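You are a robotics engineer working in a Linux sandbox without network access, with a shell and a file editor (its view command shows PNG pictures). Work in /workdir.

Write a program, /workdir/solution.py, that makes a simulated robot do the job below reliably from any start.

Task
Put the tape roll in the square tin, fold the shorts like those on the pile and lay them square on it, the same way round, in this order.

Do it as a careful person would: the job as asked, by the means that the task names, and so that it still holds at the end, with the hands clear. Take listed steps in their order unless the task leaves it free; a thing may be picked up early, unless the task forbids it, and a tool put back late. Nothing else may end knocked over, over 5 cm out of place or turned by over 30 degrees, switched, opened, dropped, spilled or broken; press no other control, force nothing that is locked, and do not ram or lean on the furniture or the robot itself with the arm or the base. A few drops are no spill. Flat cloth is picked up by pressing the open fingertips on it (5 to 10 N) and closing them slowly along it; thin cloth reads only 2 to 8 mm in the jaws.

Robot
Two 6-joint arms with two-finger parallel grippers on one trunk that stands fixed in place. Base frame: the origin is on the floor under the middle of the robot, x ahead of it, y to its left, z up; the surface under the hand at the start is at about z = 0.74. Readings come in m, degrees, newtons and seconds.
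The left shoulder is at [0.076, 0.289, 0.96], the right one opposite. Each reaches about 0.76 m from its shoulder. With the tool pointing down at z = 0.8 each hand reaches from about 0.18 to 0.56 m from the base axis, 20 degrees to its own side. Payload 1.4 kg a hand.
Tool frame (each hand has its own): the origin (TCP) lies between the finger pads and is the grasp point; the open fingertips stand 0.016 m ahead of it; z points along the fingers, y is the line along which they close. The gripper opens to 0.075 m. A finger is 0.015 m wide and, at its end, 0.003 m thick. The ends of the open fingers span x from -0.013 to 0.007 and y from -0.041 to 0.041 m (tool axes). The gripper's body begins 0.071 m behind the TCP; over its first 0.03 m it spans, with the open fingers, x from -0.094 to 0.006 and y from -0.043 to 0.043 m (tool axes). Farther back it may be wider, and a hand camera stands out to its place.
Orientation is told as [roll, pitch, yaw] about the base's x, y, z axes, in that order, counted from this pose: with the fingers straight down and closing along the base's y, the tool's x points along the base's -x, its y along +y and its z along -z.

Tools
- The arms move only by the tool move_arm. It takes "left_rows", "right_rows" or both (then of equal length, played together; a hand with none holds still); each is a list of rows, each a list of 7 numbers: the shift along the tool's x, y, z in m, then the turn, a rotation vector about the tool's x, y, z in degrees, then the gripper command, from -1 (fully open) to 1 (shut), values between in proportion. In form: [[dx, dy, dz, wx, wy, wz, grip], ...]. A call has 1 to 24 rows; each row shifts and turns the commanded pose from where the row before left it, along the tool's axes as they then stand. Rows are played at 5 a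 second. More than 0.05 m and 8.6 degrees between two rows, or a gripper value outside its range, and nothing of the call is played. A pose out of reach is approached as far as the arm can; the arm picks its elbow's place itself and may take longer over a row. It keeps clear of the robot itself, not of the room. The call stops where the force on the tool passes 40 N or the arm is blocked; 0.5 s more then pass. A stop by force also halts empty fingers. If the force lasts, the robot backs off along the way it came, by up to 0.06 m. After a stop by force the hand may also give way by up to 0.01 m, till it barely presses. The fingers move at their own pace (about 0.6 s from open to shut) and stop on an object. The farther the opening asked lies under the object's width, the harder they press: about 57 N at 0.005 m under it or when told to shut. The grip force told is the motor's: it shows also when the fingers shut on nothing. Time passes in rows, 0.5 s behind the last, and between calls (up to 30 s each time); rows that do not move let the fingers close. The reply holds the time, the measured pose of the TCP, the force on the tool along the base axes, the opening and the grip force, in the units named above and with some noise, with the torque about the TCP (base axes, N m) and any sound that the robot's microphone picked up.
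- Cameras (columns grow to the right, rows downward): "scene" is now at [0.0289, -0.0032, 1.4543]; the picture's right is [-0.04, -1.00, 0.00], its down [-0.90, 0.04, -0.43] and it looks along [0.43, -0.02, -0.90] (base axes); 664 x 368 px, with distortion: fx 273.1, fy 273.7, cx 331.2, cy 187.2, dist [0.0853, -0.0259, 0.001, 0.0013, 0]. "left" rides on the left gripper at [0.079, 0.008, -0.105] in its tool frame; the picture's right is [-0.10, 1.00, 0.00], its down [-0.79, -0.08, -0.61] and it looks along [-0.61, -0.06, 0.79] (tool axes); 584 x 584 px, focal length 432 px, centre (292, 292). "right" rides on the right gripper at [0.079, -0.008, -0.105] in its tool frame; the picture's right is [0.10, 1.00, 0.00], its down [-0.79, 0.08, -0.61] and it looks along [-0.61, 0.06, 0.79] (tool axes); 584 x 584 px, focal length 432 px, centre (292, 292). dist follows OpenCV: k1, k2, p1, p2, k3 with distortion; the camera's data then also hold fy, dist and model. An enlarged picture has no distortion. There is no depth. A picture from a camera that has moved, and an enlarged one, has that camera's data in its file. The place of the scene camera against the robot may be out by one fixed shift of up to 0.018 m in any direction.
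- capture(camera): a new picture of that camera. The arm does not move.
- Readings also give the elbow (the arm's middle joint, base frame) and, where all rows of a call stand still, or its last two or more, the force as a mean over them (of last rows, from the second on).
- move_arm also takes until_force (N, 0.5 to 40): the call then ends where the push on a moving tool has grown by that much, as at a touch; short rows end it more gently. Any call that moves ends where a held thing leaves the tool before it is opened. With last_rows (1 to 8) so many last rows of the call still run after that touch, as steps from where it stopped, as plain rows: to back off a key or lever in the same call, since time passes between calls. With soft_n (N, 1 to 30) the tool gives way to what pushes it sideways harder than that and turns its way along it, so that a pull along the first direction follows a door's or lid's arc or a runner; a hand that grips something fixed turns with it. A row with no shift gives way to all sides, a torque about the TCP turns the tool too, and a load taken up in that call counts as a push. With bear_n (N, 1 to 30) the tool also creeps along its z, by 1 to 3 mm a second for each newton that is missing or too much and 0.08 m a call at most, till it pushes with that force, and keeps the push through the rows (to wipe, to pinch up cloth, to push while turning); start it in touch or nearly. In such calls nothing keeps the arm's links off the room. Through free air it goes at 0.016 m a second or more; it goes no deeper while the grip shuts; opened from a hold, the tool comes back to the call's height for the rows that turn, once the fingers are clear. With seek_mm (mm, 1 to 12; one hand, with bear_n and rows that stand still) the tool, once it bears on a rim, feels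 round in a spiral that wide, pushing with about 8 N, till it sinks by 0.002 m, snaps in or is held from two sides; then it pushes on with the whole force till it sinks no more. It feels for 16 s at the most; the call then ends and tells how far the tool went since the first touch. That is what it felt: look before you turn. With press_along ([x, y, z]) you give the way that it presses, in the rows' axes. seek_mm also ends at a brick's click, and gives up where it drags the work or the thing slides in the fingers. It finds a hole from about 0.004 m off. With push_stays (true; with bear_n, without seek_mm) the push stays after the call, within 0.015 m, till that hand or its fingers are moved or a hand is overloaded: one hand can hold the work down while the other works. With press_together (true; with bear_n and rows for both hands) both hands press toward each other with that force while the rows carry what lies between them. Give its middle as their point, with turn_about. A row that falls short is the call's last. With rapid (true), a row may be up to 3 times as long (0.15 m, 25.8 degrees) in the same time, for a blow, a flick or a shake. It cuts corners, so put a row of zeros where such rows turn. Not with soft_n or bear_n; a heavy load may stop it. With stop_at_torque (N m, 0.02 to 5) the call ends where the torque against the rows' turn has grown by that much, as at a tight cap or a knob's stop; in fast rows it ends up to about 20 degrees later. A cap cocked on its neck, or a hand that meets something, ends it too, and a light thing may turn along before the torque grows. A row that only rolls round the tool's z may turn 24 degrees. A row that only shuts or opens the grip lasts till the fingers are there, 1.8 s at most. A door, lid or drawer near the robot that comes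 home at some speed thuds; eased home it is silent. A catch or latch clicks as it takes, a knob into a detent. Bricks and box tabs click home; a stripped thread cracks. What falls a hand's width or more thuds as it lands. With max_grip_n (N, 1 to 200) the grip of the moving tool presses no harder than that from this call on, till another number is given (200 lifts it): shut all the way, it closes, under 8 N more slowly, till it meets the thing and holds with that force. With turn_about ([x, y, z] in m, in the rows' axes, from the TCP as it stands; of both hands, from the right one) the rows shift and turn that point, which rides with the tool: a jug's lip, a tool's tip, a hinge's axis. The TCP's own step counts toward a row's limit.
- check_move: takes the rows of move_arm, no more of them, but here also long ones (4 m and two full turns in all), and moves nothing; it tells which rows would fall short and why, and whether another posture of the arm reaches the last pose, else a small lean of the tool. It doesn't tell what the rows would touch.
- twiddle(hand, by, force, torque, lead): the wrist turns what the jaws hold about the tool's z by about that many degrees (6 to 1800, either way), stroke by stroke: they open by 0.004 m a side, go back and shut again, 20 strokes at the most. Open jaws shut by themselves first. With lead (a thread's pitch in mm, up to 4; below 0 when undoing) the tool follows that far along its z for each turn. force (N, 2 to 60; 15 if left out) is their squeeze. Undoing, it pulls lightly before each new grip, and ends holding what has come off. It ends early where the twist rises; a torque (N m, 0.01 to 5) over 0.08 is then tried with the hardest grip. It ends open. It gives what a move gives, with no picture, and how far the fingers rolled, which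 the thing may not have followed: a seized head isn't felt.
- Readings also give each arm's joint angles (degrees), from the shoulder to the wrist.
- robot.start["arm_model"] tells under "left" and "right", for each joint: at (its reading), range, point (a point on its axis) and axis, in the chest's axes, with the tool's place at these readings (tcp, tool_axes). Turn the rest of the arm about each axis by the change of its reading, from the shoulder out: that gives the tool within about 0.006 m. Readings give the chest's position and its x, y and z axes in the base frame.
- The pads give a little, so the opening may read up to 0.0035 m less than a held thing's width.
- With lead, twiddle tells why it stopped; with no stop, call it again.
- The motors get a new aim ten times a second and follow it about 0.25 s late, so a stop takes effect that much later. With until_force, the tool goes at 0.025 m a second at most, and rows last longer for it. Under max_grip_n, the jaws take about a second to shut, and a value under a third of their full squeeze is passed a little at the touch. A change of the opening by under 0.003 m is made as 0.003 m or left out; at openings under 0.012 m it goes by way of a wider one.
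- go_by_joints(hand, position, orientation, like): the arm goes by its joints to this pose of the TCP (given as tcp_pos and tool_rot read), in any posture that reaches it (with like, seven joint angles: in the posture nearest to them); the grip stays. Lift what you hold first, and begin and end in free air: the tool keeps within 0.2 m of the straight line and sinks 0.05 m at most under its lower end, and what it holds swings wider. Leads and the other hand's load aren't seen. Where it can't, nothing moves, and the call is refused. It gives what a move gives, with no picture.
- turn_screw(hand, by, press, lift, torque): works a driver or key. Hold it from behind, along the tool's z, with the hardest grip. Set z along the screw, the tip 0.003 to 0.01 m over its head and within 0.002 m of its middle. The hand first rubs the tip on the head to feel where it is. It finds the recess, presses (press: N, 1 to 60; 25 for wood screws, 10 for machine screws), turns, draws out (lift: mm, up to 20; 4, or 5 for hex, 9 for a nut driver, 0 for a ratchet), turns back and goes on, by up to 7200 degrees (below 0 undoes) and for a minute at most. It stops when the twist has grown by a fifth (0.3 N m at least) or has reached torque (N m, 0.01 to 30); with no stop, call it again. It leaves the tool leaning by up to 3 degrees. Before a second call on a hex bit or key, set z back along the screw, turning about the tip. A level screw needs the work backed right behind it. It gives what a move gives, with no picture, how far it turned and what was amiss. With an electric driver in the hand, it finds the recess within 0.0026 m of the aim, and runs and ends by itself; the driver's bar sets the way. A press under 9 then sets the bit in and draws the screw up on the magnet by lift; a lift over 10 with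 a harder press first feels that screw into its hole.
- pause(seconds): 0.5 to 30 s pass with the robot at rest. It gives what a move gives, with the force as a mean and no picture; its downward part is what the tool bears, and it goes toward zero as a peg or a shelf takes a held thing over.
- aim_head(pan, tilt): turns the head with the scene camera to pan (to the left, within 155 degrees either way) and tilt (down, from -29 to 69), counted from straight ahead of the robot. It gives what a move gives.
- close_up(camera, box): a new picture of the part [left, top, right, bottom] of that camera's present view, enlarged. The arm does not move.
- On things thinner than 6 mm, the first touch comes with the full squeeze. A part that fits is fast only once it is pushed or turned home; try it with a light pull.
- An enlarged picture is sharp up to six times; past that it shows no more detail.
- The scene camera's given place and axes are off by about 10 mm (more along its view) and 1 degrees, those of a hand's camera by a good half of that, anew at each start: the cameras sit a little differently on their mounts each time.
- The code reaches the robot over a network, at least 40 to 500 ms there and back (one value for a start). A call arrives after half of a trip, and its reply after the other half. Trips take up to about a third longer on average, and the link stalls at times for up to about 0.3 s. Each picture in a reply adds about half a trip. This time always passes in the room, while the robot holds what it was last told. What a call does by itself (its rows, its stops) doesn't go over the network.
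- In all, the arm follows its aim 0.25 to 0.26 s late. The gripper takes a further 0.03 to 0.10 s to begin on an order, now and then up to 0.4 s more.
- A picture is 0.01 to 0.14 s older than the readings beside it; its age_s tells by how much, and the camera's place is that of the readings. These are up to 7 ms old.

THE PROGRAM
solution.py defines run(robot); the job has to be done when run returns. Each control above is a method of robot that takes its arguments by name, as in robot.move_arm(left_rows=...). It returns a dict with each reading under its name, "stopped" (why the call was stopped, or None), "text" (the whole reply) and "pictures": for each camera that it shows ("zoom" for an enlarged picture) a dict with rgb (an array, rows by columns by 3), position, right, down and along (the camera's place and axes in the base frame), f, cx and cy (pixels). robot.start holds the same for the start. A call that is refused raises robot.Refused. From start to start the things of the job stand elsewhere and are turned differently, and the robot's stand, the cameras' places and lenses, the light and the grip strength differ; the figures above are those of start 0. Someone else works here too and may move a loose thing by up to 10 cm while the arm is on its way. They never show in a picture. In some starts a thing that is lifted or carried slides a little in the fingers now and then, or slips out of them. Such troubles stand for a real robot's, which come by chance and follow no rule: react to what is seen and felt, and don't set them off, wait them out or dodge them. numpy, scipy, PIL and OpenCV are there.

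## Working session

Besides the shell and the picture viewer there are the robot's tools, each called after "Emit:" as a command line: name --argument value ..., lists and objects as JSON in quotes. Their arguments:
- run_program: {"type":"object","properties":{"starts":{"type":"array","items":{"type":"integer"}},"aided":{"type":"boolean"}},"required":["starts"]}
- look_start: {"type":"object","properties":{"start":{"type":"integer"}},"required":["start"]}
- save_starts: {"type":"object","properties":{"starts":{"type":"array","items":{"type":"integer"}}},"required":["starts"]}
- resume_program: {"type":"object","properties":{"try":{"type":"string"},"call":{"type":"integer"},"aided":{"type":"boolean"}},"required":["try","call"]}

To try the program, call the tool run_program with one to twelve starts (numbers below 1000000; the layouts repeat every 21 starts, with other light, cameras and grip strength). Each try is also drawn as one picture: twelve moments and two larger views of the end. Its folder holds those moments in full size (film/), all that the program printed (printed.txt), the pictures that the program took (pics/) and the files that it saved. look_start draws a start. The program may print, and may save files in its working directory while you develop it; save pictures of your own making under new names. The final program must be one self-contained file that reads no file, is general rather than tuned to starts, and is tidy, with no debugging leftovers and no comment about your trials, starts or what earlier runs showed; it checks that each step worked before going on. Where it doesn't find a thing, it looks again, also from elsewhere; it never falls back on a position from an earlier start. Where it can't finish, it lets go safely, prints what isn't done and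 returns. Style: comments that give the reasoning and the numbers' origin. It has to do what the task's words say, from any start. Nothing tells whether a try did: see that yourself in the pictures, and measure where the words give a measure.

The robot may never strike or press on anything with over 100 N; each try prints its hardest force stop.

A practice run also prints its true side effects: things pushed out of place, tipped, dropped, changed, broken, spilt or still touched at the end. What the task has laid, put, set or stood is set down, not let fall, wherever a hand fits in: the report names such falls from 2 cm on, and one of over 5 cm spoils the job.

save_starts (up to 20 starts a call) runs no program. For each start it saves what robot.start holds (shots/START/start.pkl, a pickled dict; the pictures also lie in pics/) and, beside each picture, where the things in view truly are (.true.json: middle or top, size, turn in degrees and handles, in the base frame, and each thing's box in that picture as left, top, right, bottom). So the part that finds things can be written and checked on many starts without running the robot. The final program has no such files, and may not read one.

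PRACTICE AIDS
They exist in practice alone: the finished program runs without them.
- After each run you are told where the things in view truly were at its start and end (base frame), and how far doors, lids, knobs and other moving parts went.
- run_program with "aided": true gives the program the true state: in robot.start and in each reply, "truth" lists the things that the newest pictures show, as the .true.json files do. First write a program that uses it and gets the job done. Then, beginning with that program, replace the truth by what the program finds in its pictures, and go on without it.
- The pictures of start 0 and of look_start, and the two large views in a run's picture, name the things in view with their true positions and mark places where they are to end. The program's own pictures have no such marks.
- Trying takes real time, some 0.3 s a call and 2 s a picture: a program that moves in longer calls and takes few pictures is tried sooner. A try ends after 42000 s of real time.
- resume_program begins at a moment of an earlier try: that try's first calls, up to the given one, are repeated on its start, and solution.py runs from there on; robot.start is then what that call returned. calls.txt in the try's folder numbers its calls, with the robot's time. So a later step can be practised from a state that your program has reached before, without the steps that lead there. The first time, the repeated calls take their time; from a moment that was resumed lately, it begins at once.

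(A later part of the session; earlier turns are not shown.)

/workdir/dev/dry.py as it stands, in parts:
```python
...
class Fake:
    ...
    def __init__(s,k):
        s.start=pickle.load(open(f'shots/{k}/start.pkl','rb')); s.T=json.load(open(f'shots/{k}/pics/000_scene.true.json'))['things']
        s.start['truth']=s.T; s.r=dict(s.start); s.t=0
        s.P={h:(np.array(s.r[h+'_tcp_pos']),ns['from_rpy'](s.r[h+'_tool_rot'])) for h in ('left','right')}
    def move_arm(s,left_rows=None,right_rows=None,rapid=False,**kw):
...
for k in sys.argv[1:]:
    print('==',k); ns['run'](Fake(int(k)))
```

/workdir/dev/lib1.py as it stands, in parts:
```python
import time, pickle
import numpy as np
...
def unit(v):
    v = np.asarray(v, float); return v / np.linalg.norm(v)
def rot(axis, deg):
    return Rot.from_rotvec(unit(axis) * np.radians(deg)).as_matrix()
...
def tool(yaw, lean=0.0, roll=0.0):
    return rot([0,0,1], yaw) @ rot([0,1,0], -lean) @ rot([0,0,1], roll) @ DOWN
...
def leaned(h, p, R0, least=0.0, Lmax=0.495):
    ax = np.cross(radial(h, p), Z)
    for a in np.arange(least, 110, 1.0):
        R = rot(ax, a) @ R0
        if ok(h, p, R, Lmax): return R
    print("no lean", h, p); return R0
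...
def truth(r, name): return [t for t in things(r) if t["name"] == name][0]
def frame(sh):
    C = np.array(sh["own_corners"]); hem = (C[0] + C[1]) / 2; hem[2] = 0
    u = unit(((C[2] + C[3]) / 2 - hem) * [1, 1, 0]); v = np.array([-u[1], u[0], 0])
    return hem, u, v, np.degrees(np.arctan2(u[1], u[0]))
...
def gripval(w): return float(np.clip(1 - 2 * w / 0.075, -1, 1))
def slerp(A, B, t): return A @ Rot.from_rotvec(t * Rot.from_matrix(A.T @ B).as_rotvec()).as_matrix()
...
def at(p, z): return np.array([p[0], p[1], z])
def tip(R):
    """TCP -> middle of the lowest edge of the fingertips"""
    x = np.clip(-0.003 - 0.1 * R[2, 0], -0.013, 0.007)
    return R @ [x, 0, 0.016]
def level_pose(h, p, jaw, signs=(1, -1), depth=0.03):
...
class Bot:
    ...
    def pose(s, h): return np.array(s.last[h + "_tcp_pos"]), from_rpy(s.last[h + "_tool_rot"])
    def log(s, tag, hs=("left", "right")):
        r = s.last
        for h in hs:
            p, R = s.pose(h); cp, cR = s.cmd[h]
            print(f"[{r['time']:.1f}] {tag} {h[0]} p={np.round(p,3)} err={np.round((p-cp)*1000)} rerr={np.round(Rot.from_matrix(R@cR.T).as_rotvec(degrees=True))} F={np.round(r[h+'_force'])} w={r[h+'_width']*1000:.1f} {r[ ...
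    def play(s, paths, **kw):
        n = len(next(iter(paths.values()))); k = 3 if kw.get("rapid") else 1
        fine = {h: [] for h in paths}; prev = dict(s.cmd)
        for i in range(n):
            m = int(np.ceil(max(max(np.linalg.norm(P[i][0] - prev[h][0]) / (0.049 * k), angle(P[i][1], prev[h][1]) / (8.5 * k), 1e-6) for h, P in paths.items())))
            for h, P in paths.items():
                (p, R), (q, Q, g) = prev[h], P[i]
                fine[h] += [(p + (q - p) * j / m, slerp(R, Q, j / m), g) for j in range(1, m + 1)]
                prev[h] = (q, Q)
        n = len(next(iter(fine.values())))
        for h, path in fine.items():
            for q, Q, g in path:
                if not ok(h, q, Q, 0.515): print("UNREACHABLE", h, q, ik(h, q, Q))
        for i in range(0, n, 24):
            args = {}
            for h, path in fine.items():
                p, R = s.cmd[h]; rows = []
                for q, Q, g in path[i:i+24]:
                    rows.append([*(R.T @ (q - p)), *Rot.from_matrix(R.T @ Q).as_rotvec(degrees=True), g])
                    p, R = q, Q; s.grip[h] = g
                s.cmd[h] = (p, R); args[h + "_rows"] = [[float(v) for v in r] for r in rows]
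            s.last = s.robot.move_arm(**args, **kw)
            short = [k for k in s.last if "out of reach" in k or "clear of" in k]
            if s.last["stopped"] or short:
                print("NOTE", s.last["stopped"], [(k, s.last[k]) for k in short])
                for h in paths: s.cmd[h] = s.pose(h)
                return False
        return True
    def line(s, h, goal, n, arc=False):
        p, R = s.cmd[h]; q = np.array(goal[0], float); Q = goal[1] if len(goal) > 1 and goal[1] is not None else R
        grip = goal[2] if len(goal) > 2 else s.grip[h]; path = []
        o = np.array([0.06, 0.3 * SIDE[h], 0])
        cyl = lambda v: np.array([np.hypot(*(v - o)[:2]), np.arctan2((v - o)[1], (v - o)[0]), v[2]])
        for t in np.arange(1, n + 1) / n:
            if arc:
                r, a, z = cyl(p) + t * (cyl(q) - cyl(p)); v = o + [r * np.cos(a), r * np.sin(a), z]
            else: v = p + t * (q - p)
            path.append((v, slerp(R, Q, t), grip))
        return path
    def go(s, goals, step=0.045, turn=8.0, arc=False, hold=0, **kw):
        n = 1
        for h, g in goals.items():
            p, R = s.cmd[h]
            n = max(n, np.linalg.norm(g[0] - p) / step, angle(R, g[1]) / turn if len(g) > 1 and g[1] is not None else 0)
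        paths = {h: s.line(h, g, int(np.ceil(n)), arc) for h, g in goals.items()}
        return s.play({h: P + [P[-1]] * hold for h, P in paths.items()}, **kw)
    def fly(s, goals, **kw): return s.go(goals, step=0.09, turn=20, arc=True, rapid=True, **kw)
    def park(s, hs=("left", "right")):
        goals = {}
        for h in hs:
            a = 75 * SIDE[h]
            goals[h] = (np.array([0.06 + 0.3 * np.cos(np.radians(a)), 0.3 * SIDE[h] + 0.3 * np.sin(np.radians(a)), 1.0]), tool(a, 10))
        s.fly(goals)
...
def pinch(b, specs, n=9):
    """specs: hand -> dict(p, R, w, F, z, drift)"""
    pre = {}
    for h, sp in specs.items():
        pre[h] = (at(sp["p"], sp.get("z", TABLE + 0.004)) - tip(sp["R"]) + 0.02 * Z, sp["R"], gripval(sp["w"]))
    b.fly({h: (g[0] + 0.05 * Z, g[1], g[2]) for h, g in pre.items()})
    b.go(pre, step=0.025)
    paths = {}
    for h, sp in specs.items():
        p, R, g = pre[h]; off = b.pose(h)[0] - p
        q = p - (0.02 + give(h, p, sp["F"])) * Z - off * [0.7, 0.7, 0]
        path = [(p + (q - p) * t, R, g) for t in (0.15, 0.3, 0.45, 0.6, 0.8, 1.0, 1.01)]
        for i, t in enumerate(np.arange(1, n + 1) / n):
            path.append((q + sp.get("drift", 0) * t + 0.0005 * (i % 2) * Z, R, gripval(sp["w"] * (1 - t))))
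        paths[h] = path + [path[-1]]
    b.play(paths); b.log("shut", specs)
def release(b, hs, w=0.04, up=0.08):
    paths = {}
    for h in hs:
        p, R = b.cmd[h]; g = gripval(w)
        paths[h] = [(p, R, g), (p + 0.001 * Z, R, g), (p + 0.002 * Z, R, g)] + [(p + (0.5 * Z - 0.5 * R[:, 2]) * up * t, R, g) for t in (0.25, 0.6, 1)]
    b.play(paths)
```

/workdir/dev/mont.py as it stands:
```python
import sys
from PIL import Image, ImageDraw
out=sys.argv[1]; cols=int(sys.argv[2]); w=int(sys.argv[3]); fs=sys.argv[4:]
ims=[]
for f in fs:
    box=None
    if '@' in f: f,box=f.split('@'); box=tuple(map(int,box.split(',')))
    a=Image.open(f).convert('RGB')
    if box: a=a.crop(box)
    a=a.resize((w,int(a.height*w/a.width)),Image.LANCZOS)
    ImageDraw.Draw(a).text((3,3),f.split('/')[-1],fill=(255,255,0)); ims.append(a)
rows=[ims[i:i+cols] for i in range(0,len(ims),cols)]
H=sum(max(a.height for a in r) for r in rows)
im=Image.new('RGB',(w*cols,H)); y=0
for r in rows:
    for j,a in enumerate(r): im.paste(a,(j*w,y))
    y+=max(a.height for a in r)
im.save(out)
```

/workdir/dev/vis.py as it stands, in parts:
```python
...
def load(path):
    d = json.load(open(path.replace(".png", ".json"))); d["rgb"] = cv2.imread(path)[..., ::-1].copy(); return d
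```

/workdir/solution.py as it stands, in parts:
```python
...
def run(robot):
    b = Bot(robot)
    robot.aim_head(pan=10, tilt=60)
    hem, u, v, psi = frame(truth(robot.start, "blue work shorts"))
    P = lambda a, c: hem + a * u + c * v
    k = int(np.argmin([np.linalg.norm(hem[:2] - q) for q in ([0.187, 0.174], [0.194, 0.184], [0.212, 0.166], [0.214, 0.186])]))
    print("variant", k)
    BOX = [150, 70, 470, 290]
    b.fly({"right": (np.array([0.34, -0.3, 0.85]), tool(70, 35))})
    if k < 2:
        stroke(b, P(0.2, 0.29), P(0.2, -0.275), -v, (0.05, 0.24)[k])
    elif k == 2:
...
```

```bash
cd /workdir; ls runs/011_start*/pics/*.png; python3 dev/mont.py m0.png 3 560 runs/011_start9/pics/*zoom.png runs/011_start13/pics/*zoom.png  runs/011_start3/pics/*zoom.png runs/011_start16/pics/*zoom.png runs/011_start3/pics/0[1-9]*scene.png
```

```text
runs/011_start13/pics/000_left.png
runs/011_start13/pics/000_right.png
runs/011_start13/pics/000_scene.png
runs/011_start13/pics/009_right.png
runs/011_start13/pics/013_zoom.png
runs/011_start13/pics/019_left.png
runs/011_start13/pics/020_right.png
runs/011_start13/pics/022_left.png
runs/011_start13/pics/023_right.png
runs/011_start13/pics/024_zoom.png
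runs/011_start13/pics/027_scene.png
runs/011_start13/pics/032_zoom.png
runs/011_start16/pics/000_left.png
runs/011_start16/pics/000_right.png
runs/011_start16/pics/000_scene.png
runs/011_start16/pics/009_right.png
runs/011_start16/pics/013_zoom.png
runs/011_start3/pics/000_left.png
runs/011_start3/pics/000_right.png
runs/011_start3/pics/000_scene.png
runs/011_start3/pics/009_right.png
runs/011_start3/pics/013_zoom.png
runs/011_start3/pics/020_right.png
runs/011_start3/pics/024_zoom.png
runs/011_start3/pics/030_left.png
runs/011_start3/pics/031_right.png
runs/011_start3/pics/033_left.png
runs/011_start3/pics/034_right.png
runs/011_start3/pics/035_zoom.png
runs/011_start3/pics/037_scene.png
runs/011_start3/pics/042_zoom.png
runs/011_start9/pics/000_left.png
runs/011_start9/pics/000_right.png
runs/011_start9/pics/000_scene.png
runs/011_start9/pics/009_right.png
runs/011_start9/pics/012_zoom.png
runs/011_start9/pics/017_left.png
runs/011_start9/pics/019_right.png
runs/011_start9/pics/021_left.png
runs/011_start9/pics/022_right.png
runs/011_start9/pics/023_zoom.png
runs/011_start9/pics/025_scene.png
runs/011_start9/pics/030_zoom.png
```

View /workdir/m0.png

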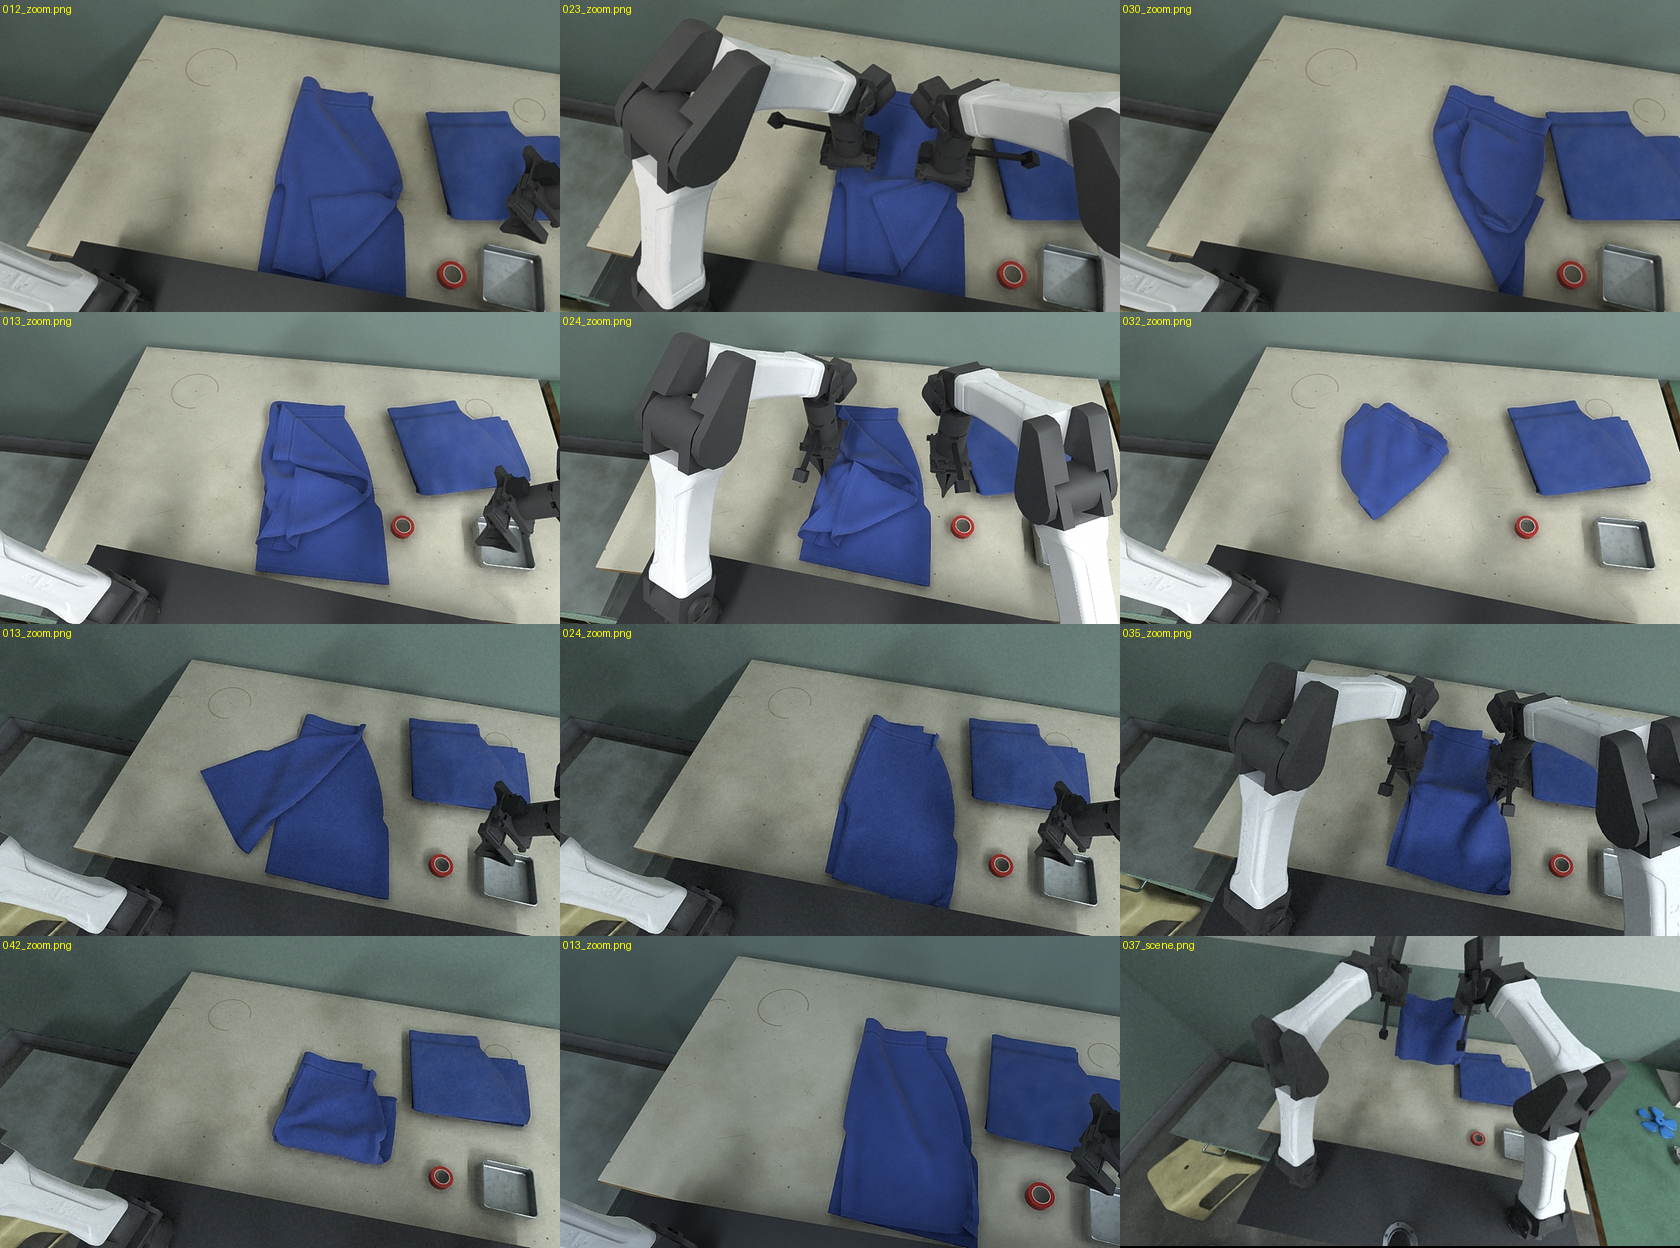

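```bash
cd /workdir; R=runs/011_start3/pics; python3 dev/mont.py m0.png 4 420 $R/009_right.png $R/020_right.png $R/030_left.png $R/031_right.png $R/033_left.png $R/034_right.png $R/024_zoom.png@290,90,520,350 $R/042_zoom.png@310,120,490,290 runs/011_start16/pics/009_right.png runs/011_start13/pics/020_right.png runs/011_start13/pics/022_left.png runs/011_start9/pics/022_right.png; python3 - <<'E'
from PIL import Image
im=Image.open('/workdir/m0.png'); im.point(lambda v:min(255,int(255*(v/255)**0.7*1.15))).save('/workdir/m0.png')
E
```

```text
(no output)
```

View /workdir/m0.png

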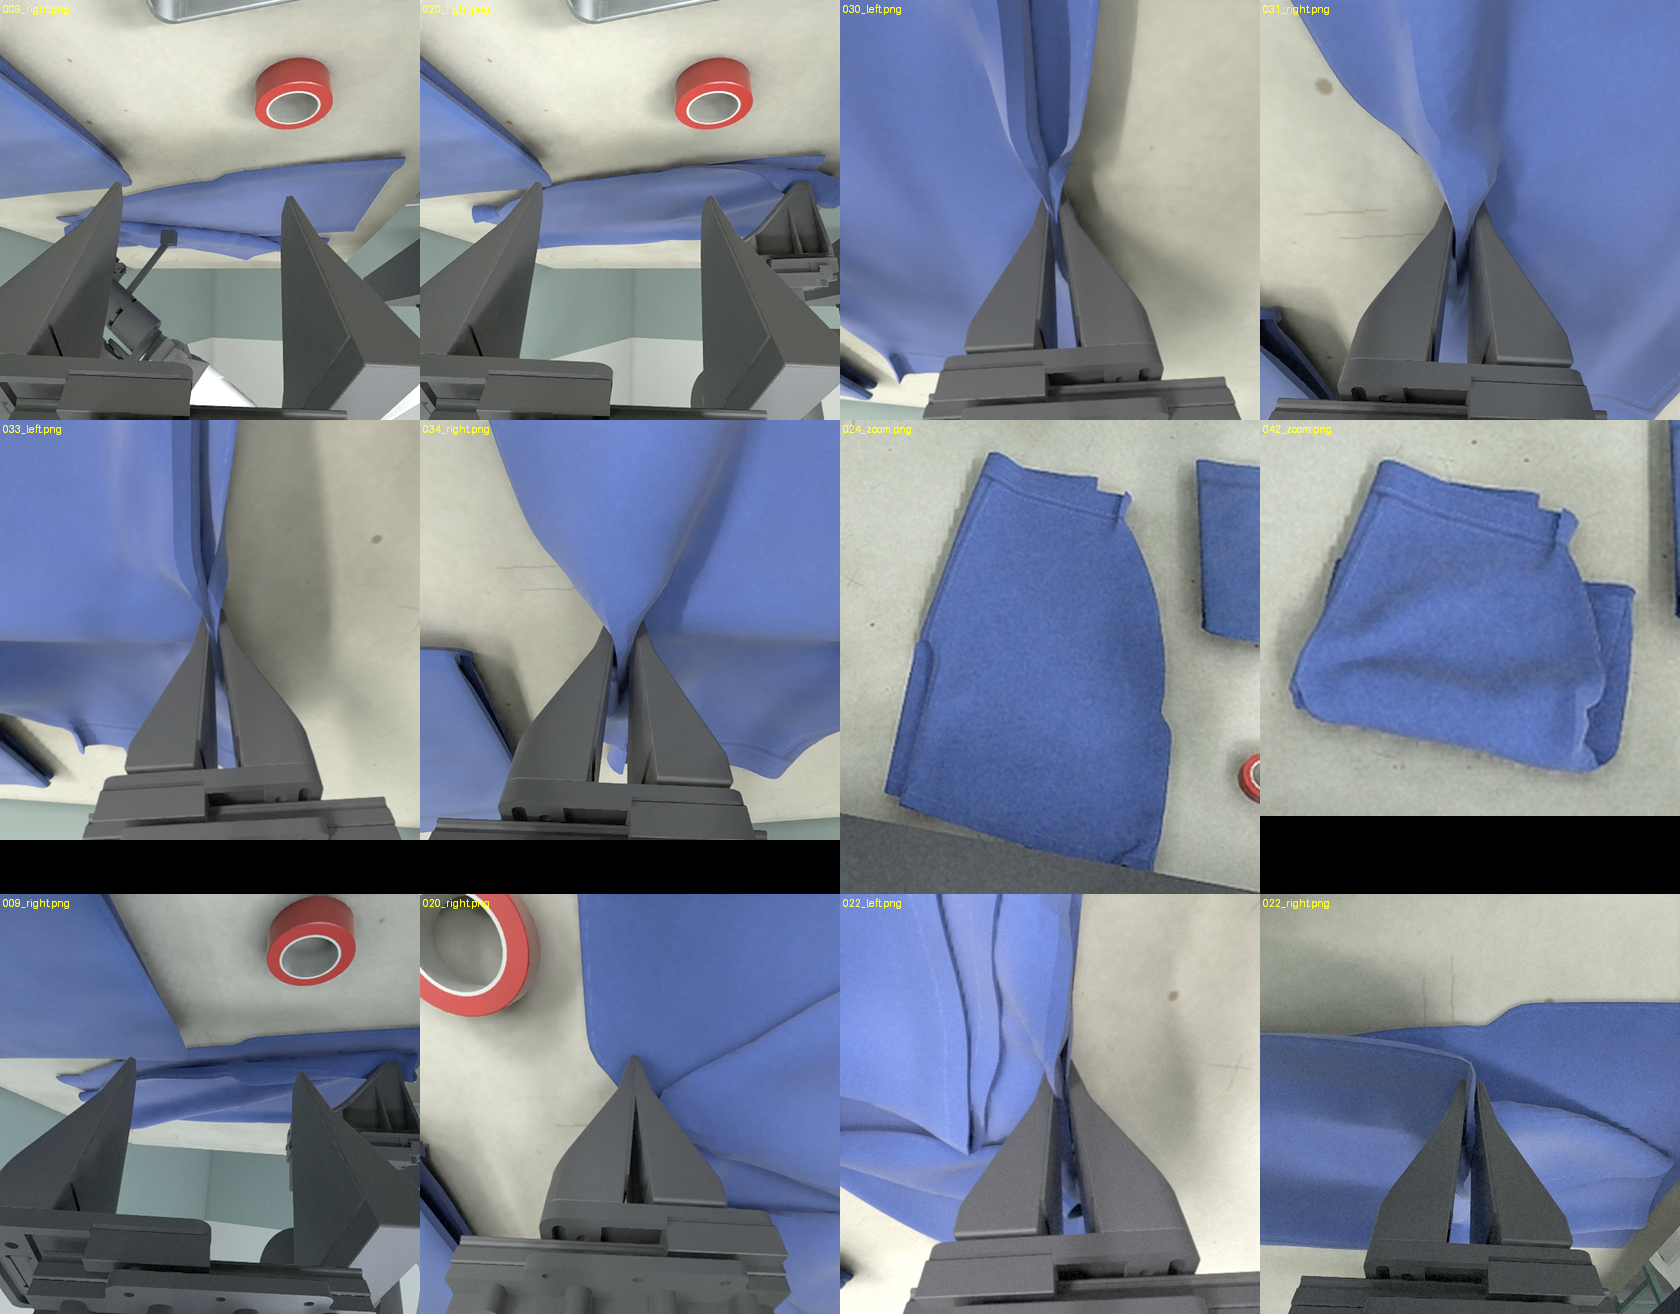

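View /workdir/runs/011_start3/film.png

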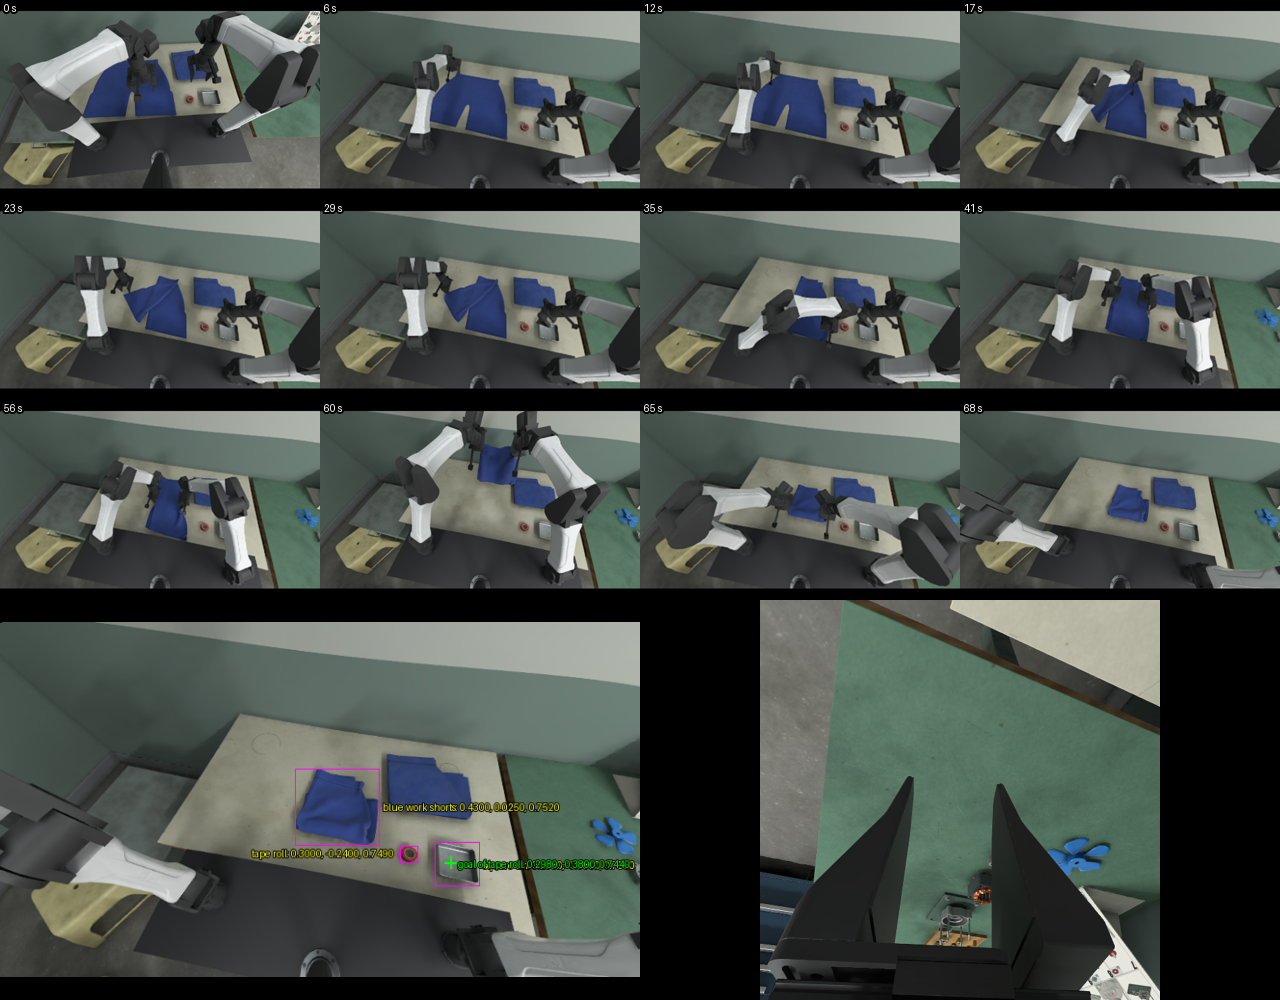

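```bash
cd /workdir; cut -c1-160 runs/011_start13/calls.txt; cut -c1-160 runs/011_start9/calls.txt | head -8; ls -la --time-style=full-iso runs/011_start*/pics/000_scene.png runs/011_start*/film.png runs/011_start*/pics/0[34]?_zoom.png | cut -c30-
```

```text
1 1.1 s aim_head
2 2.8 s move_arm
3 4.4 s move_arm
4 5.7 s move_arm
5 16.0 s move_arm
6 20.2 s move_arm
7 20.4 s capture
8 22.5 s move_arm
9 24.9 s move_arm
10 25.1 s close_up
11 27.0 s move_arm
12 28.3 s move_arm
13 38.2 s move_arm
14 38.3 s capture
15 38.5 s capture
16 40.1 s move_arm
17 40.2 s capture
18 40.4 s capture
19 40.6 s close_up
20 43.3 s move_arm
21 43.4 s capture
22 46.6 s move_arm
23 48.8 s move_arm
24 50.9 s move_arm
25 51.0 s close_up
1 1.2 s aim_head
2 2.6 s move_arm
3 4.2 s move_arm
4 5.5 s move_arm
5 10.2 s move_arm
6 14.8 s move_arm
7 14.9 s capture
8 17.1 s move_arm
261 1970-01-01 00:00:00.000000000 +0000 runs/011_start13/film.png
570 1970-01-01 00:00:00.000000000 +0000 runs/011_start13/pics/000_scene.png
291 1970-01-01 00:00:00.000000000 +0000 runs/011_start13/pics/032_zoom.png
187 1970-01-01 00:00:00.000000000 +0000 runs/011_start16/film.png
172 1970-01-01 00:00:00.000000000 +0000 runs/011_start16/pics/000_scene.png
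189 1970-01-01 00:00:00.000000000 +0000 runs/011_start3/film.png
138 1970-01-01 00:00:00.000000000 +0000 runs/011_start3/pics/000_scene.png
562 1970-01-01 00:00:00.000000000 +0000 runs/011_start3/pics/035_zoom.png
601 1970-01-01 00:00:00.000000000 +0000 runs/011_start3/pics/042_zoom.png
988 1970-01-01 00:00:00.000000000 +0000 runs/011_start9/film.png
905 1970-01-01 00:00:00.000000000 +0000 runs/011_start9/pics/000_scene.png
627 1970-01-01 00:00:00.000000000 +0000 runs/011_start9/pics/030_zoom.png
```

```bash
cd /workdir; python3 - <<'E'
s=open('dev/lib1.py').read()
s=s.replace("import time, pickle","import time, pickle, re, builtins\nLOG = open('log.txt', 'w')\ndef print(*a): builtins.print(*a, file=LOG, flush=True)")
old=s[s.index("        for i in range(0, n, 24):"):s.index("    def line(")]
new='''        i = 0; through = kw.pop("through", False)
        while i < n:
            args = {}
            for h, path in fine.items():
                p, R = s.cmd[h]; rows = []
                for q, Q, g in path[i:i+24]:
                    d = q - p; w = Rot.from_matrix(R.T @ Q).as_rotvec(degrees=True)
                    f = min(1, 0.0499 * k / max(np.linalg.norm(d), 1e-9), 8.59 * k / max(np.linalg.norm(w), 1e-9))
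                    rows.append([*(R.T @ d * f), *(w * f), g])
                    p, R = p + f * d, R @ Rot.from_rotvec(w * f, degrees=True).as_matrix(); s.grip[h] = g
                s.cmd[h] = (p, R); args[h + "_rows"] = [[float(v) for v in r] for r in rows]
            s.last = s.robot.move_arm(**args, **kw)
            short = [k for k in s.last if "out of reach" in k or "clear of" in k]
            if s.last["stopped"] or short:
                print("NOTE", s.last["stopped"], [(k, s.last[k]) for k in short])
                for h in paths: s.cmd[h] = s.pose(h)
                m = re.search(r"row (\\d+)", s.last["stopped"] or "")
                if through and m and "left the tool" in s.last["stopped"]:
                    i += max(1, int(m.group(1)) - 1); continue
                return False
            i += 24
        return True
'''
s=s.replace(old,new)
s=s.replace("0.0005 * (i % 2) * Z, R, gripval(sp","0.0008 * (i % 2 - 0.5) * Z, R, gripval(sp").replace('b.play(paths); b.log("shut", specs)','b.play(paths, through=True); b.log("shut", specs)')
s+='''
HEMS = %s
def layout(hem): return int(np.argmin([np.linalg.norm(hem[:2] - q) for q in HEMS]))
BOX = [190, 70, 510, 290]
'''
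import json, numpy as np
H=[]
for k in range(20):
    T=json.load(open(f'shots/{k}/pics/000_scene.true.json'))['things']
    C=np.array([t for t in T if t['name']=='blue work shorts'][0]['own_corners']); H.append([round(float(x),4) for x in ((C[0]+C[1])/2)[:2]])
s=s.replace("HEMS = %s","HEMS = "+str(H))
open('dev/lib1.py','w').write(s)
E
cat > dev/q2.py <<'E'

def run(robot):
    b = Bot(robot)
    robot.aim_head(pan=10, tilt=60)
    hem, u, v, psi = frame(truth(robot.start, "blue work shorts"))
    P = lambda a, c: hem + a * u + c * v
    def rep(tag):
        t = truth(b.robot.close_up(camera="scene", box=BOX), "blue work shorts")
        C = np.array(t["own_corners"] + [t["neck"]]) - hem - TABLE * Z
        print(tag, " ".join(f"{n}({c@u*100:.1f},{c@v*100:.1f},{c[2]*100:.1f})" for n, c in zip(("HL", "HR", "WR", "WL", "N"), C)), "top", t["top_z"], t["lies_open"])
    k = layout(hem)
    d = dict(jaw=v, w=0.05, a=0.03, inset=0.02, z=0.82, bow=0, step=0.033)
    d.update([dict(z=0.835), dict(z=0.795), dict(z=0.87), dict(w=0.04, inset=0.012, bow=-0.04), dict(w=0.04, inset=0.012, bow=0.06), dict(a=0.07),
              dict(jaw=u, a=0.02, inset=0.015), dict(jaw=u, a=0.04, inset=0.012), dict(jaw=unit(v - u), w=0.06, a=0.02), dict(step=0.02), dict(step=0.048), dict(a=0.1)][k])
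    F = (6, 12, 20)[k % 3]; ins = (0.015, 0.035)[k % 2]
    print("variant", k, d, F, ins)
    b.fly({"right": (np.array([0.34, -0.33, 0.85]), tool(70, 35))})
    c = P(d["a"], 0.315 - d["inset"]); R0 = level_pose("left", c, d["jaw"])
    if abs(d["jaw"] @ v) < 0.9: R0 = tool(psi - (90 if abs(d["jaw"] @ v) < 0.1 else -45))
    pinch(b, {"left": dict(p=c, R=R0, w=d["w"], F=8)}, n=7)
    dst = P(d["a"], -0.30); R1 = leaned("left", at(dst - 0.06 * v, 0.76), R0)
    path = []
    for t in np.linspace(0, 1, int(0.6 / d["step"]) + 1):
        p = at(c + (dst - c) * t + d["bow"] * np.sin(np.pi * t) * u, 0.785 + (d["z"] - 0.785) * min(1, 5 * t, 5 * (1 - t)))
        path.append((p, slerp(R0, R1, t ** 2), 1.0))
    e = at(dst, 0.75) - tip(R1)
    b.play({"left": path + [(e, R1, 1.0)]}); b.log("over", ["left"]); robot.capture(camera="left")
    g = gripval(0.03)
    b.play({"left": [(e, R1, g)] + [(e - s * v + z * Z, R1, g) for s, z in ((0.015, 0), (0.03, 0), (0.045, 0), (0.06, 0.003), (0.06, 0.04), (0.05, 0.08))]}, through=True)
    b.park(["left"]); rep("folded")
    sp = {"left": dict(p=P(0.2, -0.01 - ins), w=0.075, F=F), "right": dict(p=P(0.2, -0.29 + ins), w=0.075, F=F)}
    sp["right"]["R"] = level_pose("right", sp["right"]["p"], u, depth=0.04)
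    if sp["right"]["R"] is None: return
    sp["left"]["R"] = level_pose("left", sp["left"]["p"], u, depth=0.04, signs=(np.sign(sp["right"]["R"][:, 1] @ u),))
    pinch(b, sp)
    base = {h: at(b.cmd[h][0], 0) for h in sp}
    b.go({h: (at(base[h], 0.83),) for h in sp}, step=0.03); b.log("lift")
    robot.capture(camera="left"); robot.capture(camera="right"); rep("lift")
    paths = {h: [] for h in sp}
    for h in sp:
        for t in np.linspace(0.1, 1, 10):
            p = at(base[h] + 0.2 * t * u, 0.83 + 0.22 * t); paths[h].append((p, leaned(h, p, rot(v, -65 * t) @ sp[h]["R"]), 1.0))
    b.play(paths); b.log("hang"); robot.capture(camera="scene")
    paths = {h: [] for h in sp}
    for h in sp:
        for a, z in [(0.2, 1.01)] + [(0.2 - 0.25 * t, 1.0 - 0.2 * t) for t in np.linspace(0.125, 1, 8)] + [(-0.07, 0.775)]:
            p = at(base[h] + a * u, z); paths[h].append((p, leaned(h, p, rot(v, -(45 + 20 * (z - 0.78) / 0.27)) @ sp[h]["R"]), 1.0))
    b.play(paths); b.log("laid")
    release(b, sp, w=0.025)
    b.park(); rep("end")
E
cat dev/lib1.py dev/q2.py > solution.py; sed -i "s/    print('==',k); ns\['run'\](Fake(int(k)))/    ns['print']('==',k); ns['run'](Fake(int(k)))/" dev/dry.py; python3 dev/dry.py 0 1 2 3 4 5 6 7 8 9 10 11; grep -E "==|UNRE|no l" log.txt | cut -c1-200
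```

```text
== 0
== 1
== 2
== 3
UNREACHABLE left [0.3241423  0.13147278 0.81607991] (array([ -38.12307463,    5.02723193,  165.11554312,  -29.17981916,
UNREACHABLE left [0.31292116 0.1321294  0.84346651] (array([ -40.14549834,   -7.75107881,  164.62566101,  -15.20027574,
== 4
== 5
no lean left [0.34098898 0.22768093 0.775     ]
UNREACHABLE left [0.34098898 0.22768093 0.775     ] (array([ -7.74567919,  25.84526238, 172.23215062, -62.60069879,
UNREACHABLE left [0.34098898 0.22768093 0.775     ] (array([ -7.74567919,  25.84526238, 172.23215062, -62.60069879,
UNREACHABLE left [0.34098898 0.22768093 0.776     ] (array([ -7.74567919,  25.25488146, 172.26357584, -62.0417431 ,
UNREACHABLE left [0.34098898 0.22768093 0.777     ] (array([ -7.74567919,  24.66332796, 172.29269336, -61.47930711,
UNREACHABLE left [0.33397222 0.22802554 0.79211663] (array([ -7.96071864,  15.27445173, 174.03635459, -53.82460809,
UNREACHABLE left [0.32414876 0.22850799 0.81607991] (array([ -8.29520772,  -1.69063026, 175.24114202, -38.04875295,
UNREACHABLE left [0.31292196 0.22905936 0.84346651] (array([ -8.73475679, -21.39391736, 174.45024151, -17.53261937,
== 6
== 7
UNREACHABLE left [0.26244955 0.59826009 0.83      ] (array([ 5.04946591e+01,  2.16601145e+01,  1.14479270e+02,  4.38606156e+01,
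UNREACHABLE left [0.26244955 0.59826009 0.81333333] (array([ 5.04946591e+01,  2.37327353e+01,  1.15971538e+02,  4.02957265e+01,
UNREACHABLE left [0.26244955 0.59826009 0.79666667] (array([5.04946591e+01, 2.60019154e+01, 1.17226343e+02, 3.67717417e+01,
UNREACHABLE left [0.26244955 0.59826009 0.78      ] (array([5.04946591e+01, 2.84575034e+01, 1.18240742e+02, 3.33017542e+01,
UNREACHABLE left [0.26244955 0.59826009 0.77436497] (array([5.04946591e+01, 2.93278148e+01, 1.18528820e+02, 3.21433649e+01,
UNREACHABLE left [0.26244955 0.59826009 0.76872994] (array([ 50.49465912,  30.21753231, 118.78898554,  30.99348214,
UNREACHABLE left [0.26244955 0.59826009 0.76309491] (array([ 50.49465912,  31.12610823, 119.02114225,  29.85274952,
UNREACHABLE left [0.26244955 0.59826009 0.75745988] (array([ 50.49465912,  32.05297172, 119.22520203,  28.72182624,
UNREACHABLE left [0.26244955 0.59826009 0.74994651] (array([ 50.49465912,  33.31621044, 119.45343861,  27.23035095,
UNREACHABLE left [0.26244955 0.59826009 0.74243314] (array([ 50.49465912,  34.60944748, 119.63142084,  25.75913168,
UNREACHABLE left [0.26244955 0.59826009 0.74205747] (array([ 50.49465912,  34.67486987, 119.63899829,  25.68613184,
UNREACHABLE left [0.26244955 0.59826009 0.74203314] (array([ 50.49465912,  34.67910961, 119.63948472,  25.68140567,
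UNREACHABLE left [0.26244955 0.59826009 0.74283314] (array([ 50.49465912,  34.53986609, 119.62321415,  25.83691976,
UNREACHABLE left [0.26244955 0.59826009 0.74203314] (array([ 50.49465912,  34.67910961, 119.63948472,  25.68140567,
UNREACHABLE left [0.26244955 0.59826009 0.74283314] (array([ 50.49465912,  34.53986609, 119.62321415,  25.83691976,
UNREACHABLE left [0.26244955 0.59826009 0.74203314] (array([ 50.49465912,  34.67910961, 119.63948472,  25.68140567,
UNREACHABLE left [0.26244955 0.59826009 0.74283314] (array([ 50.49465912,  34.53986609, 119.62321415,  25.83691976,
UNREACHABLE left [0.26244955 0.59826009 0.74203314] (array([ 50.49465912,  34.67910961, 119.63948472,  25.68140567,
UNREACHABLE left [0.26244955 0.59826009 0.74203314] (array([ 50.49465912,  34.67910961, 119.63948472,  25.68140567,
UNREACHABLE left [0.26297822 0.59530704 0.785     ] (array([5.00958505e+01, 2.73798124e+01, 1.18493802e+02, 3.41263853e+01,
UNREACHABLE left [0.26888172 0.56233131 0.79472222] (array([ 4.53152400e+01,  2.24527258e+01,  1.23371044e+02,  3.41764180e+01,
UNREACHABLE left [0.27478521 0.52935558 0.80444444] (array([ 3.99029288e+01,  1.78046749e+01,  1.27300896e+02,  3.48940137e+01,
no level pose right [0.51880707 0.07423545 0.        ] [0.98435014 0.1762237  0.        ]
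== 8
no lean right [0.6796625  0.09893755 1.028     ]
no lean right [0.69910398 0.10363104 1.05      ]
UNREACHABLE right [0.67318201 0.09737305 1.02066667] (array([23.75683081, 75.92716119, 13.76      , 21.79795568, 28.04640527,
UNREACHABLE right [0.6796625  0.09893755 1.028     ] (array([23.81646868, 73.14794879, 13.76      , 31.44457955, 27.11260174,
UNREACHABLE right [0.69910398 0.10363104 1.05      ] (array([23.58624042, 73.03988824, 13.76      , 25.72902678, 26.82936072,
no lean right [0.69910398 0.10363104 1.01      ]
no lean right [0.66872667 0.09629746 0.975     ]
UNREACHABLE right [0.69910398 0.10363104 1.01      ] (array([23.54658285, 76.27763207, 13.76      , 25.17840197, 27.07369327,
UNREACHABLE right [0.66872667 0.09629746 0.975     ] (array([24.02282121, 78.55415409, 13.76      , 25.1364501 , 26.85086298,
== 9
no lean left [0.33475119 0.11946942 0.8       ]
no lean left [0.31477043 0.12034632 0.775     ]
UNREACHABLE left [0.33475119 0.11946942 0.8       ] (array([ -40.04627699,   15.37433399,  163.06846044,  -38.3082476 ,
UNREACHABLE left [0.31477043 0.12034632 0.775     ] (array([ -43.00824354,   22.73382512,  165.34208866,  -44.97112925,
UNREACHABLE left [0.31477043 0.12034632 0.775     ] (array([ -43.00824354,   22.73382512,  165.34208866,  -44.97112925,
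UNREACHABLE left [0.31477043 0.12034632 0.776     ] (array([ -43.00824354,   22.28011036,  165.3546949 ,  -44.53002073,
UNREACHABLE left [0.31477043 0.12034632 0.777     ] (array([ -43.00824354,   21.82659974,  165.36549661,  -44.08731182,
UNREACHABLE left [0.30775197 0.12065434 0.79211663] (array([ -44.41262594,   14.33378727,  166.37161181,  -37.01213523,
UNREACHABLE left [0.29792613 0.12108556 0.81607991] (array([ -46.51621922,    2.27821037,  166.72720858,  -24.38246456,
UNREACHABLE left [0.2866966  0.1215784  0.84346651] (array([ -49.13299276,  -10.63096529,  165.53820644,   -9.04492018,
== 10
== 11
```

```bash
cd /workdir; python3 - <<'E'
s=open('dev/q2.py').read()
s=s.replace("tool(psi - (90 if","tool(psi - (62 if")
s=s.replace('''    if sp["right"]["R"] is None: return
''','''    if sp["right"]["R"] is None: sp["right"]["R"] = level_pose("right", sp["right"]["p"], rot(Z, -15) @ u, depth=0.04)
''')
s=s.replace('''    paths = {h: [] for h in sp}
    for h in sp:
        for t in np.linspace(0.1, 1, 10):
            p = at(base[h] + 0.2 * t * u,''','''    paths = {h: [] for h in sp}
    sh = np.array([0.65, 0.05, 0]) - (base["left"] + base["right"]) / 2
    for h in sp:
        for t in np.linspace(0.1, 1, 10):
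            p = at(base[h] + t * sh,''').replace("p = at(base[h] + a * u, z)","p = at(base[h] + sh + (a - 0.2) * u, z)")
open('dev/q2.py','w').write(s)
E
cat dev/lib1.py dev/q2.py > solution.py; python3 dev/dry.py 0 1 2 3 4 5 6 7 8 9 10 11; grep -E "==|UNRE|no l" log.txt | cut -c1-100 | head -30
```

```text
== 0
== 1
== 2
== 3
== 4
== 5
== 6
== 7
no level pose right [0.51880707 0.07423545 0.        ] [0.98435014 0.1762237  0.        ]
no lean left [0.44737844 0.12099779 0.85      ]
no lean left [0.41661749 0.1154908  0.825     ]
no lean left [0.38585655 0.10998381 0.8       ]
no lean left [0.36616955 0.10645933 0.775     ]
UNREACHABLE left [0.44737844 0.12099779 0.85      ] (array([ -31.92786599,   17.00670702,  139.48580
UNREACHABLE left [0.41661749 0.1154908  0.825     ] (array([ -35.74626973,   18.57012467,  144.29160
UNREACHABLE left [0.38585655 0.10998381 0.8       ] (array([ -40.10807598,   21.32162108,  148.23699
UNREACHABLE left [0.36616955 0.10645933 0.775     ] (array([ -42.963266  ,   26.05087178,  149.93798
UNREACHABLE left [0.36616955 0.10645933 0.775     ] (array([ -42.963266  ,   26.05087178,  149.93798
UNREACHABLE left [0.36616955 0.10645933 0.776     ] (array([ -42.963266  ,   25.75263066,  149.94107
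UNREACHABLE left [0.36616955 0.10645933 0.777     ] (array([ -42.963266  ,   25.45487755,  149.94292
UNREACHABLE left [0.35925428 0.10522133 0.79211663] (array([ -44.2695023 ,   20.47643839,  150.59579
UNREACHABLE left [0.3495729  0.10348811 0.81607991] (array([ -46.17237743,   12.83750146,  150.76334
UNREACHABLE left [0.33850848 0.1015073  0.84346651] (array([ -48.45503027,    4.70699316,  149.86889
UNREACHABLE left [0.37005275 0.16709737 0.86085912] (array([ -28.59717257,   -4.09266154,  150.72627
== 8
== 9
== 10
== 11
```

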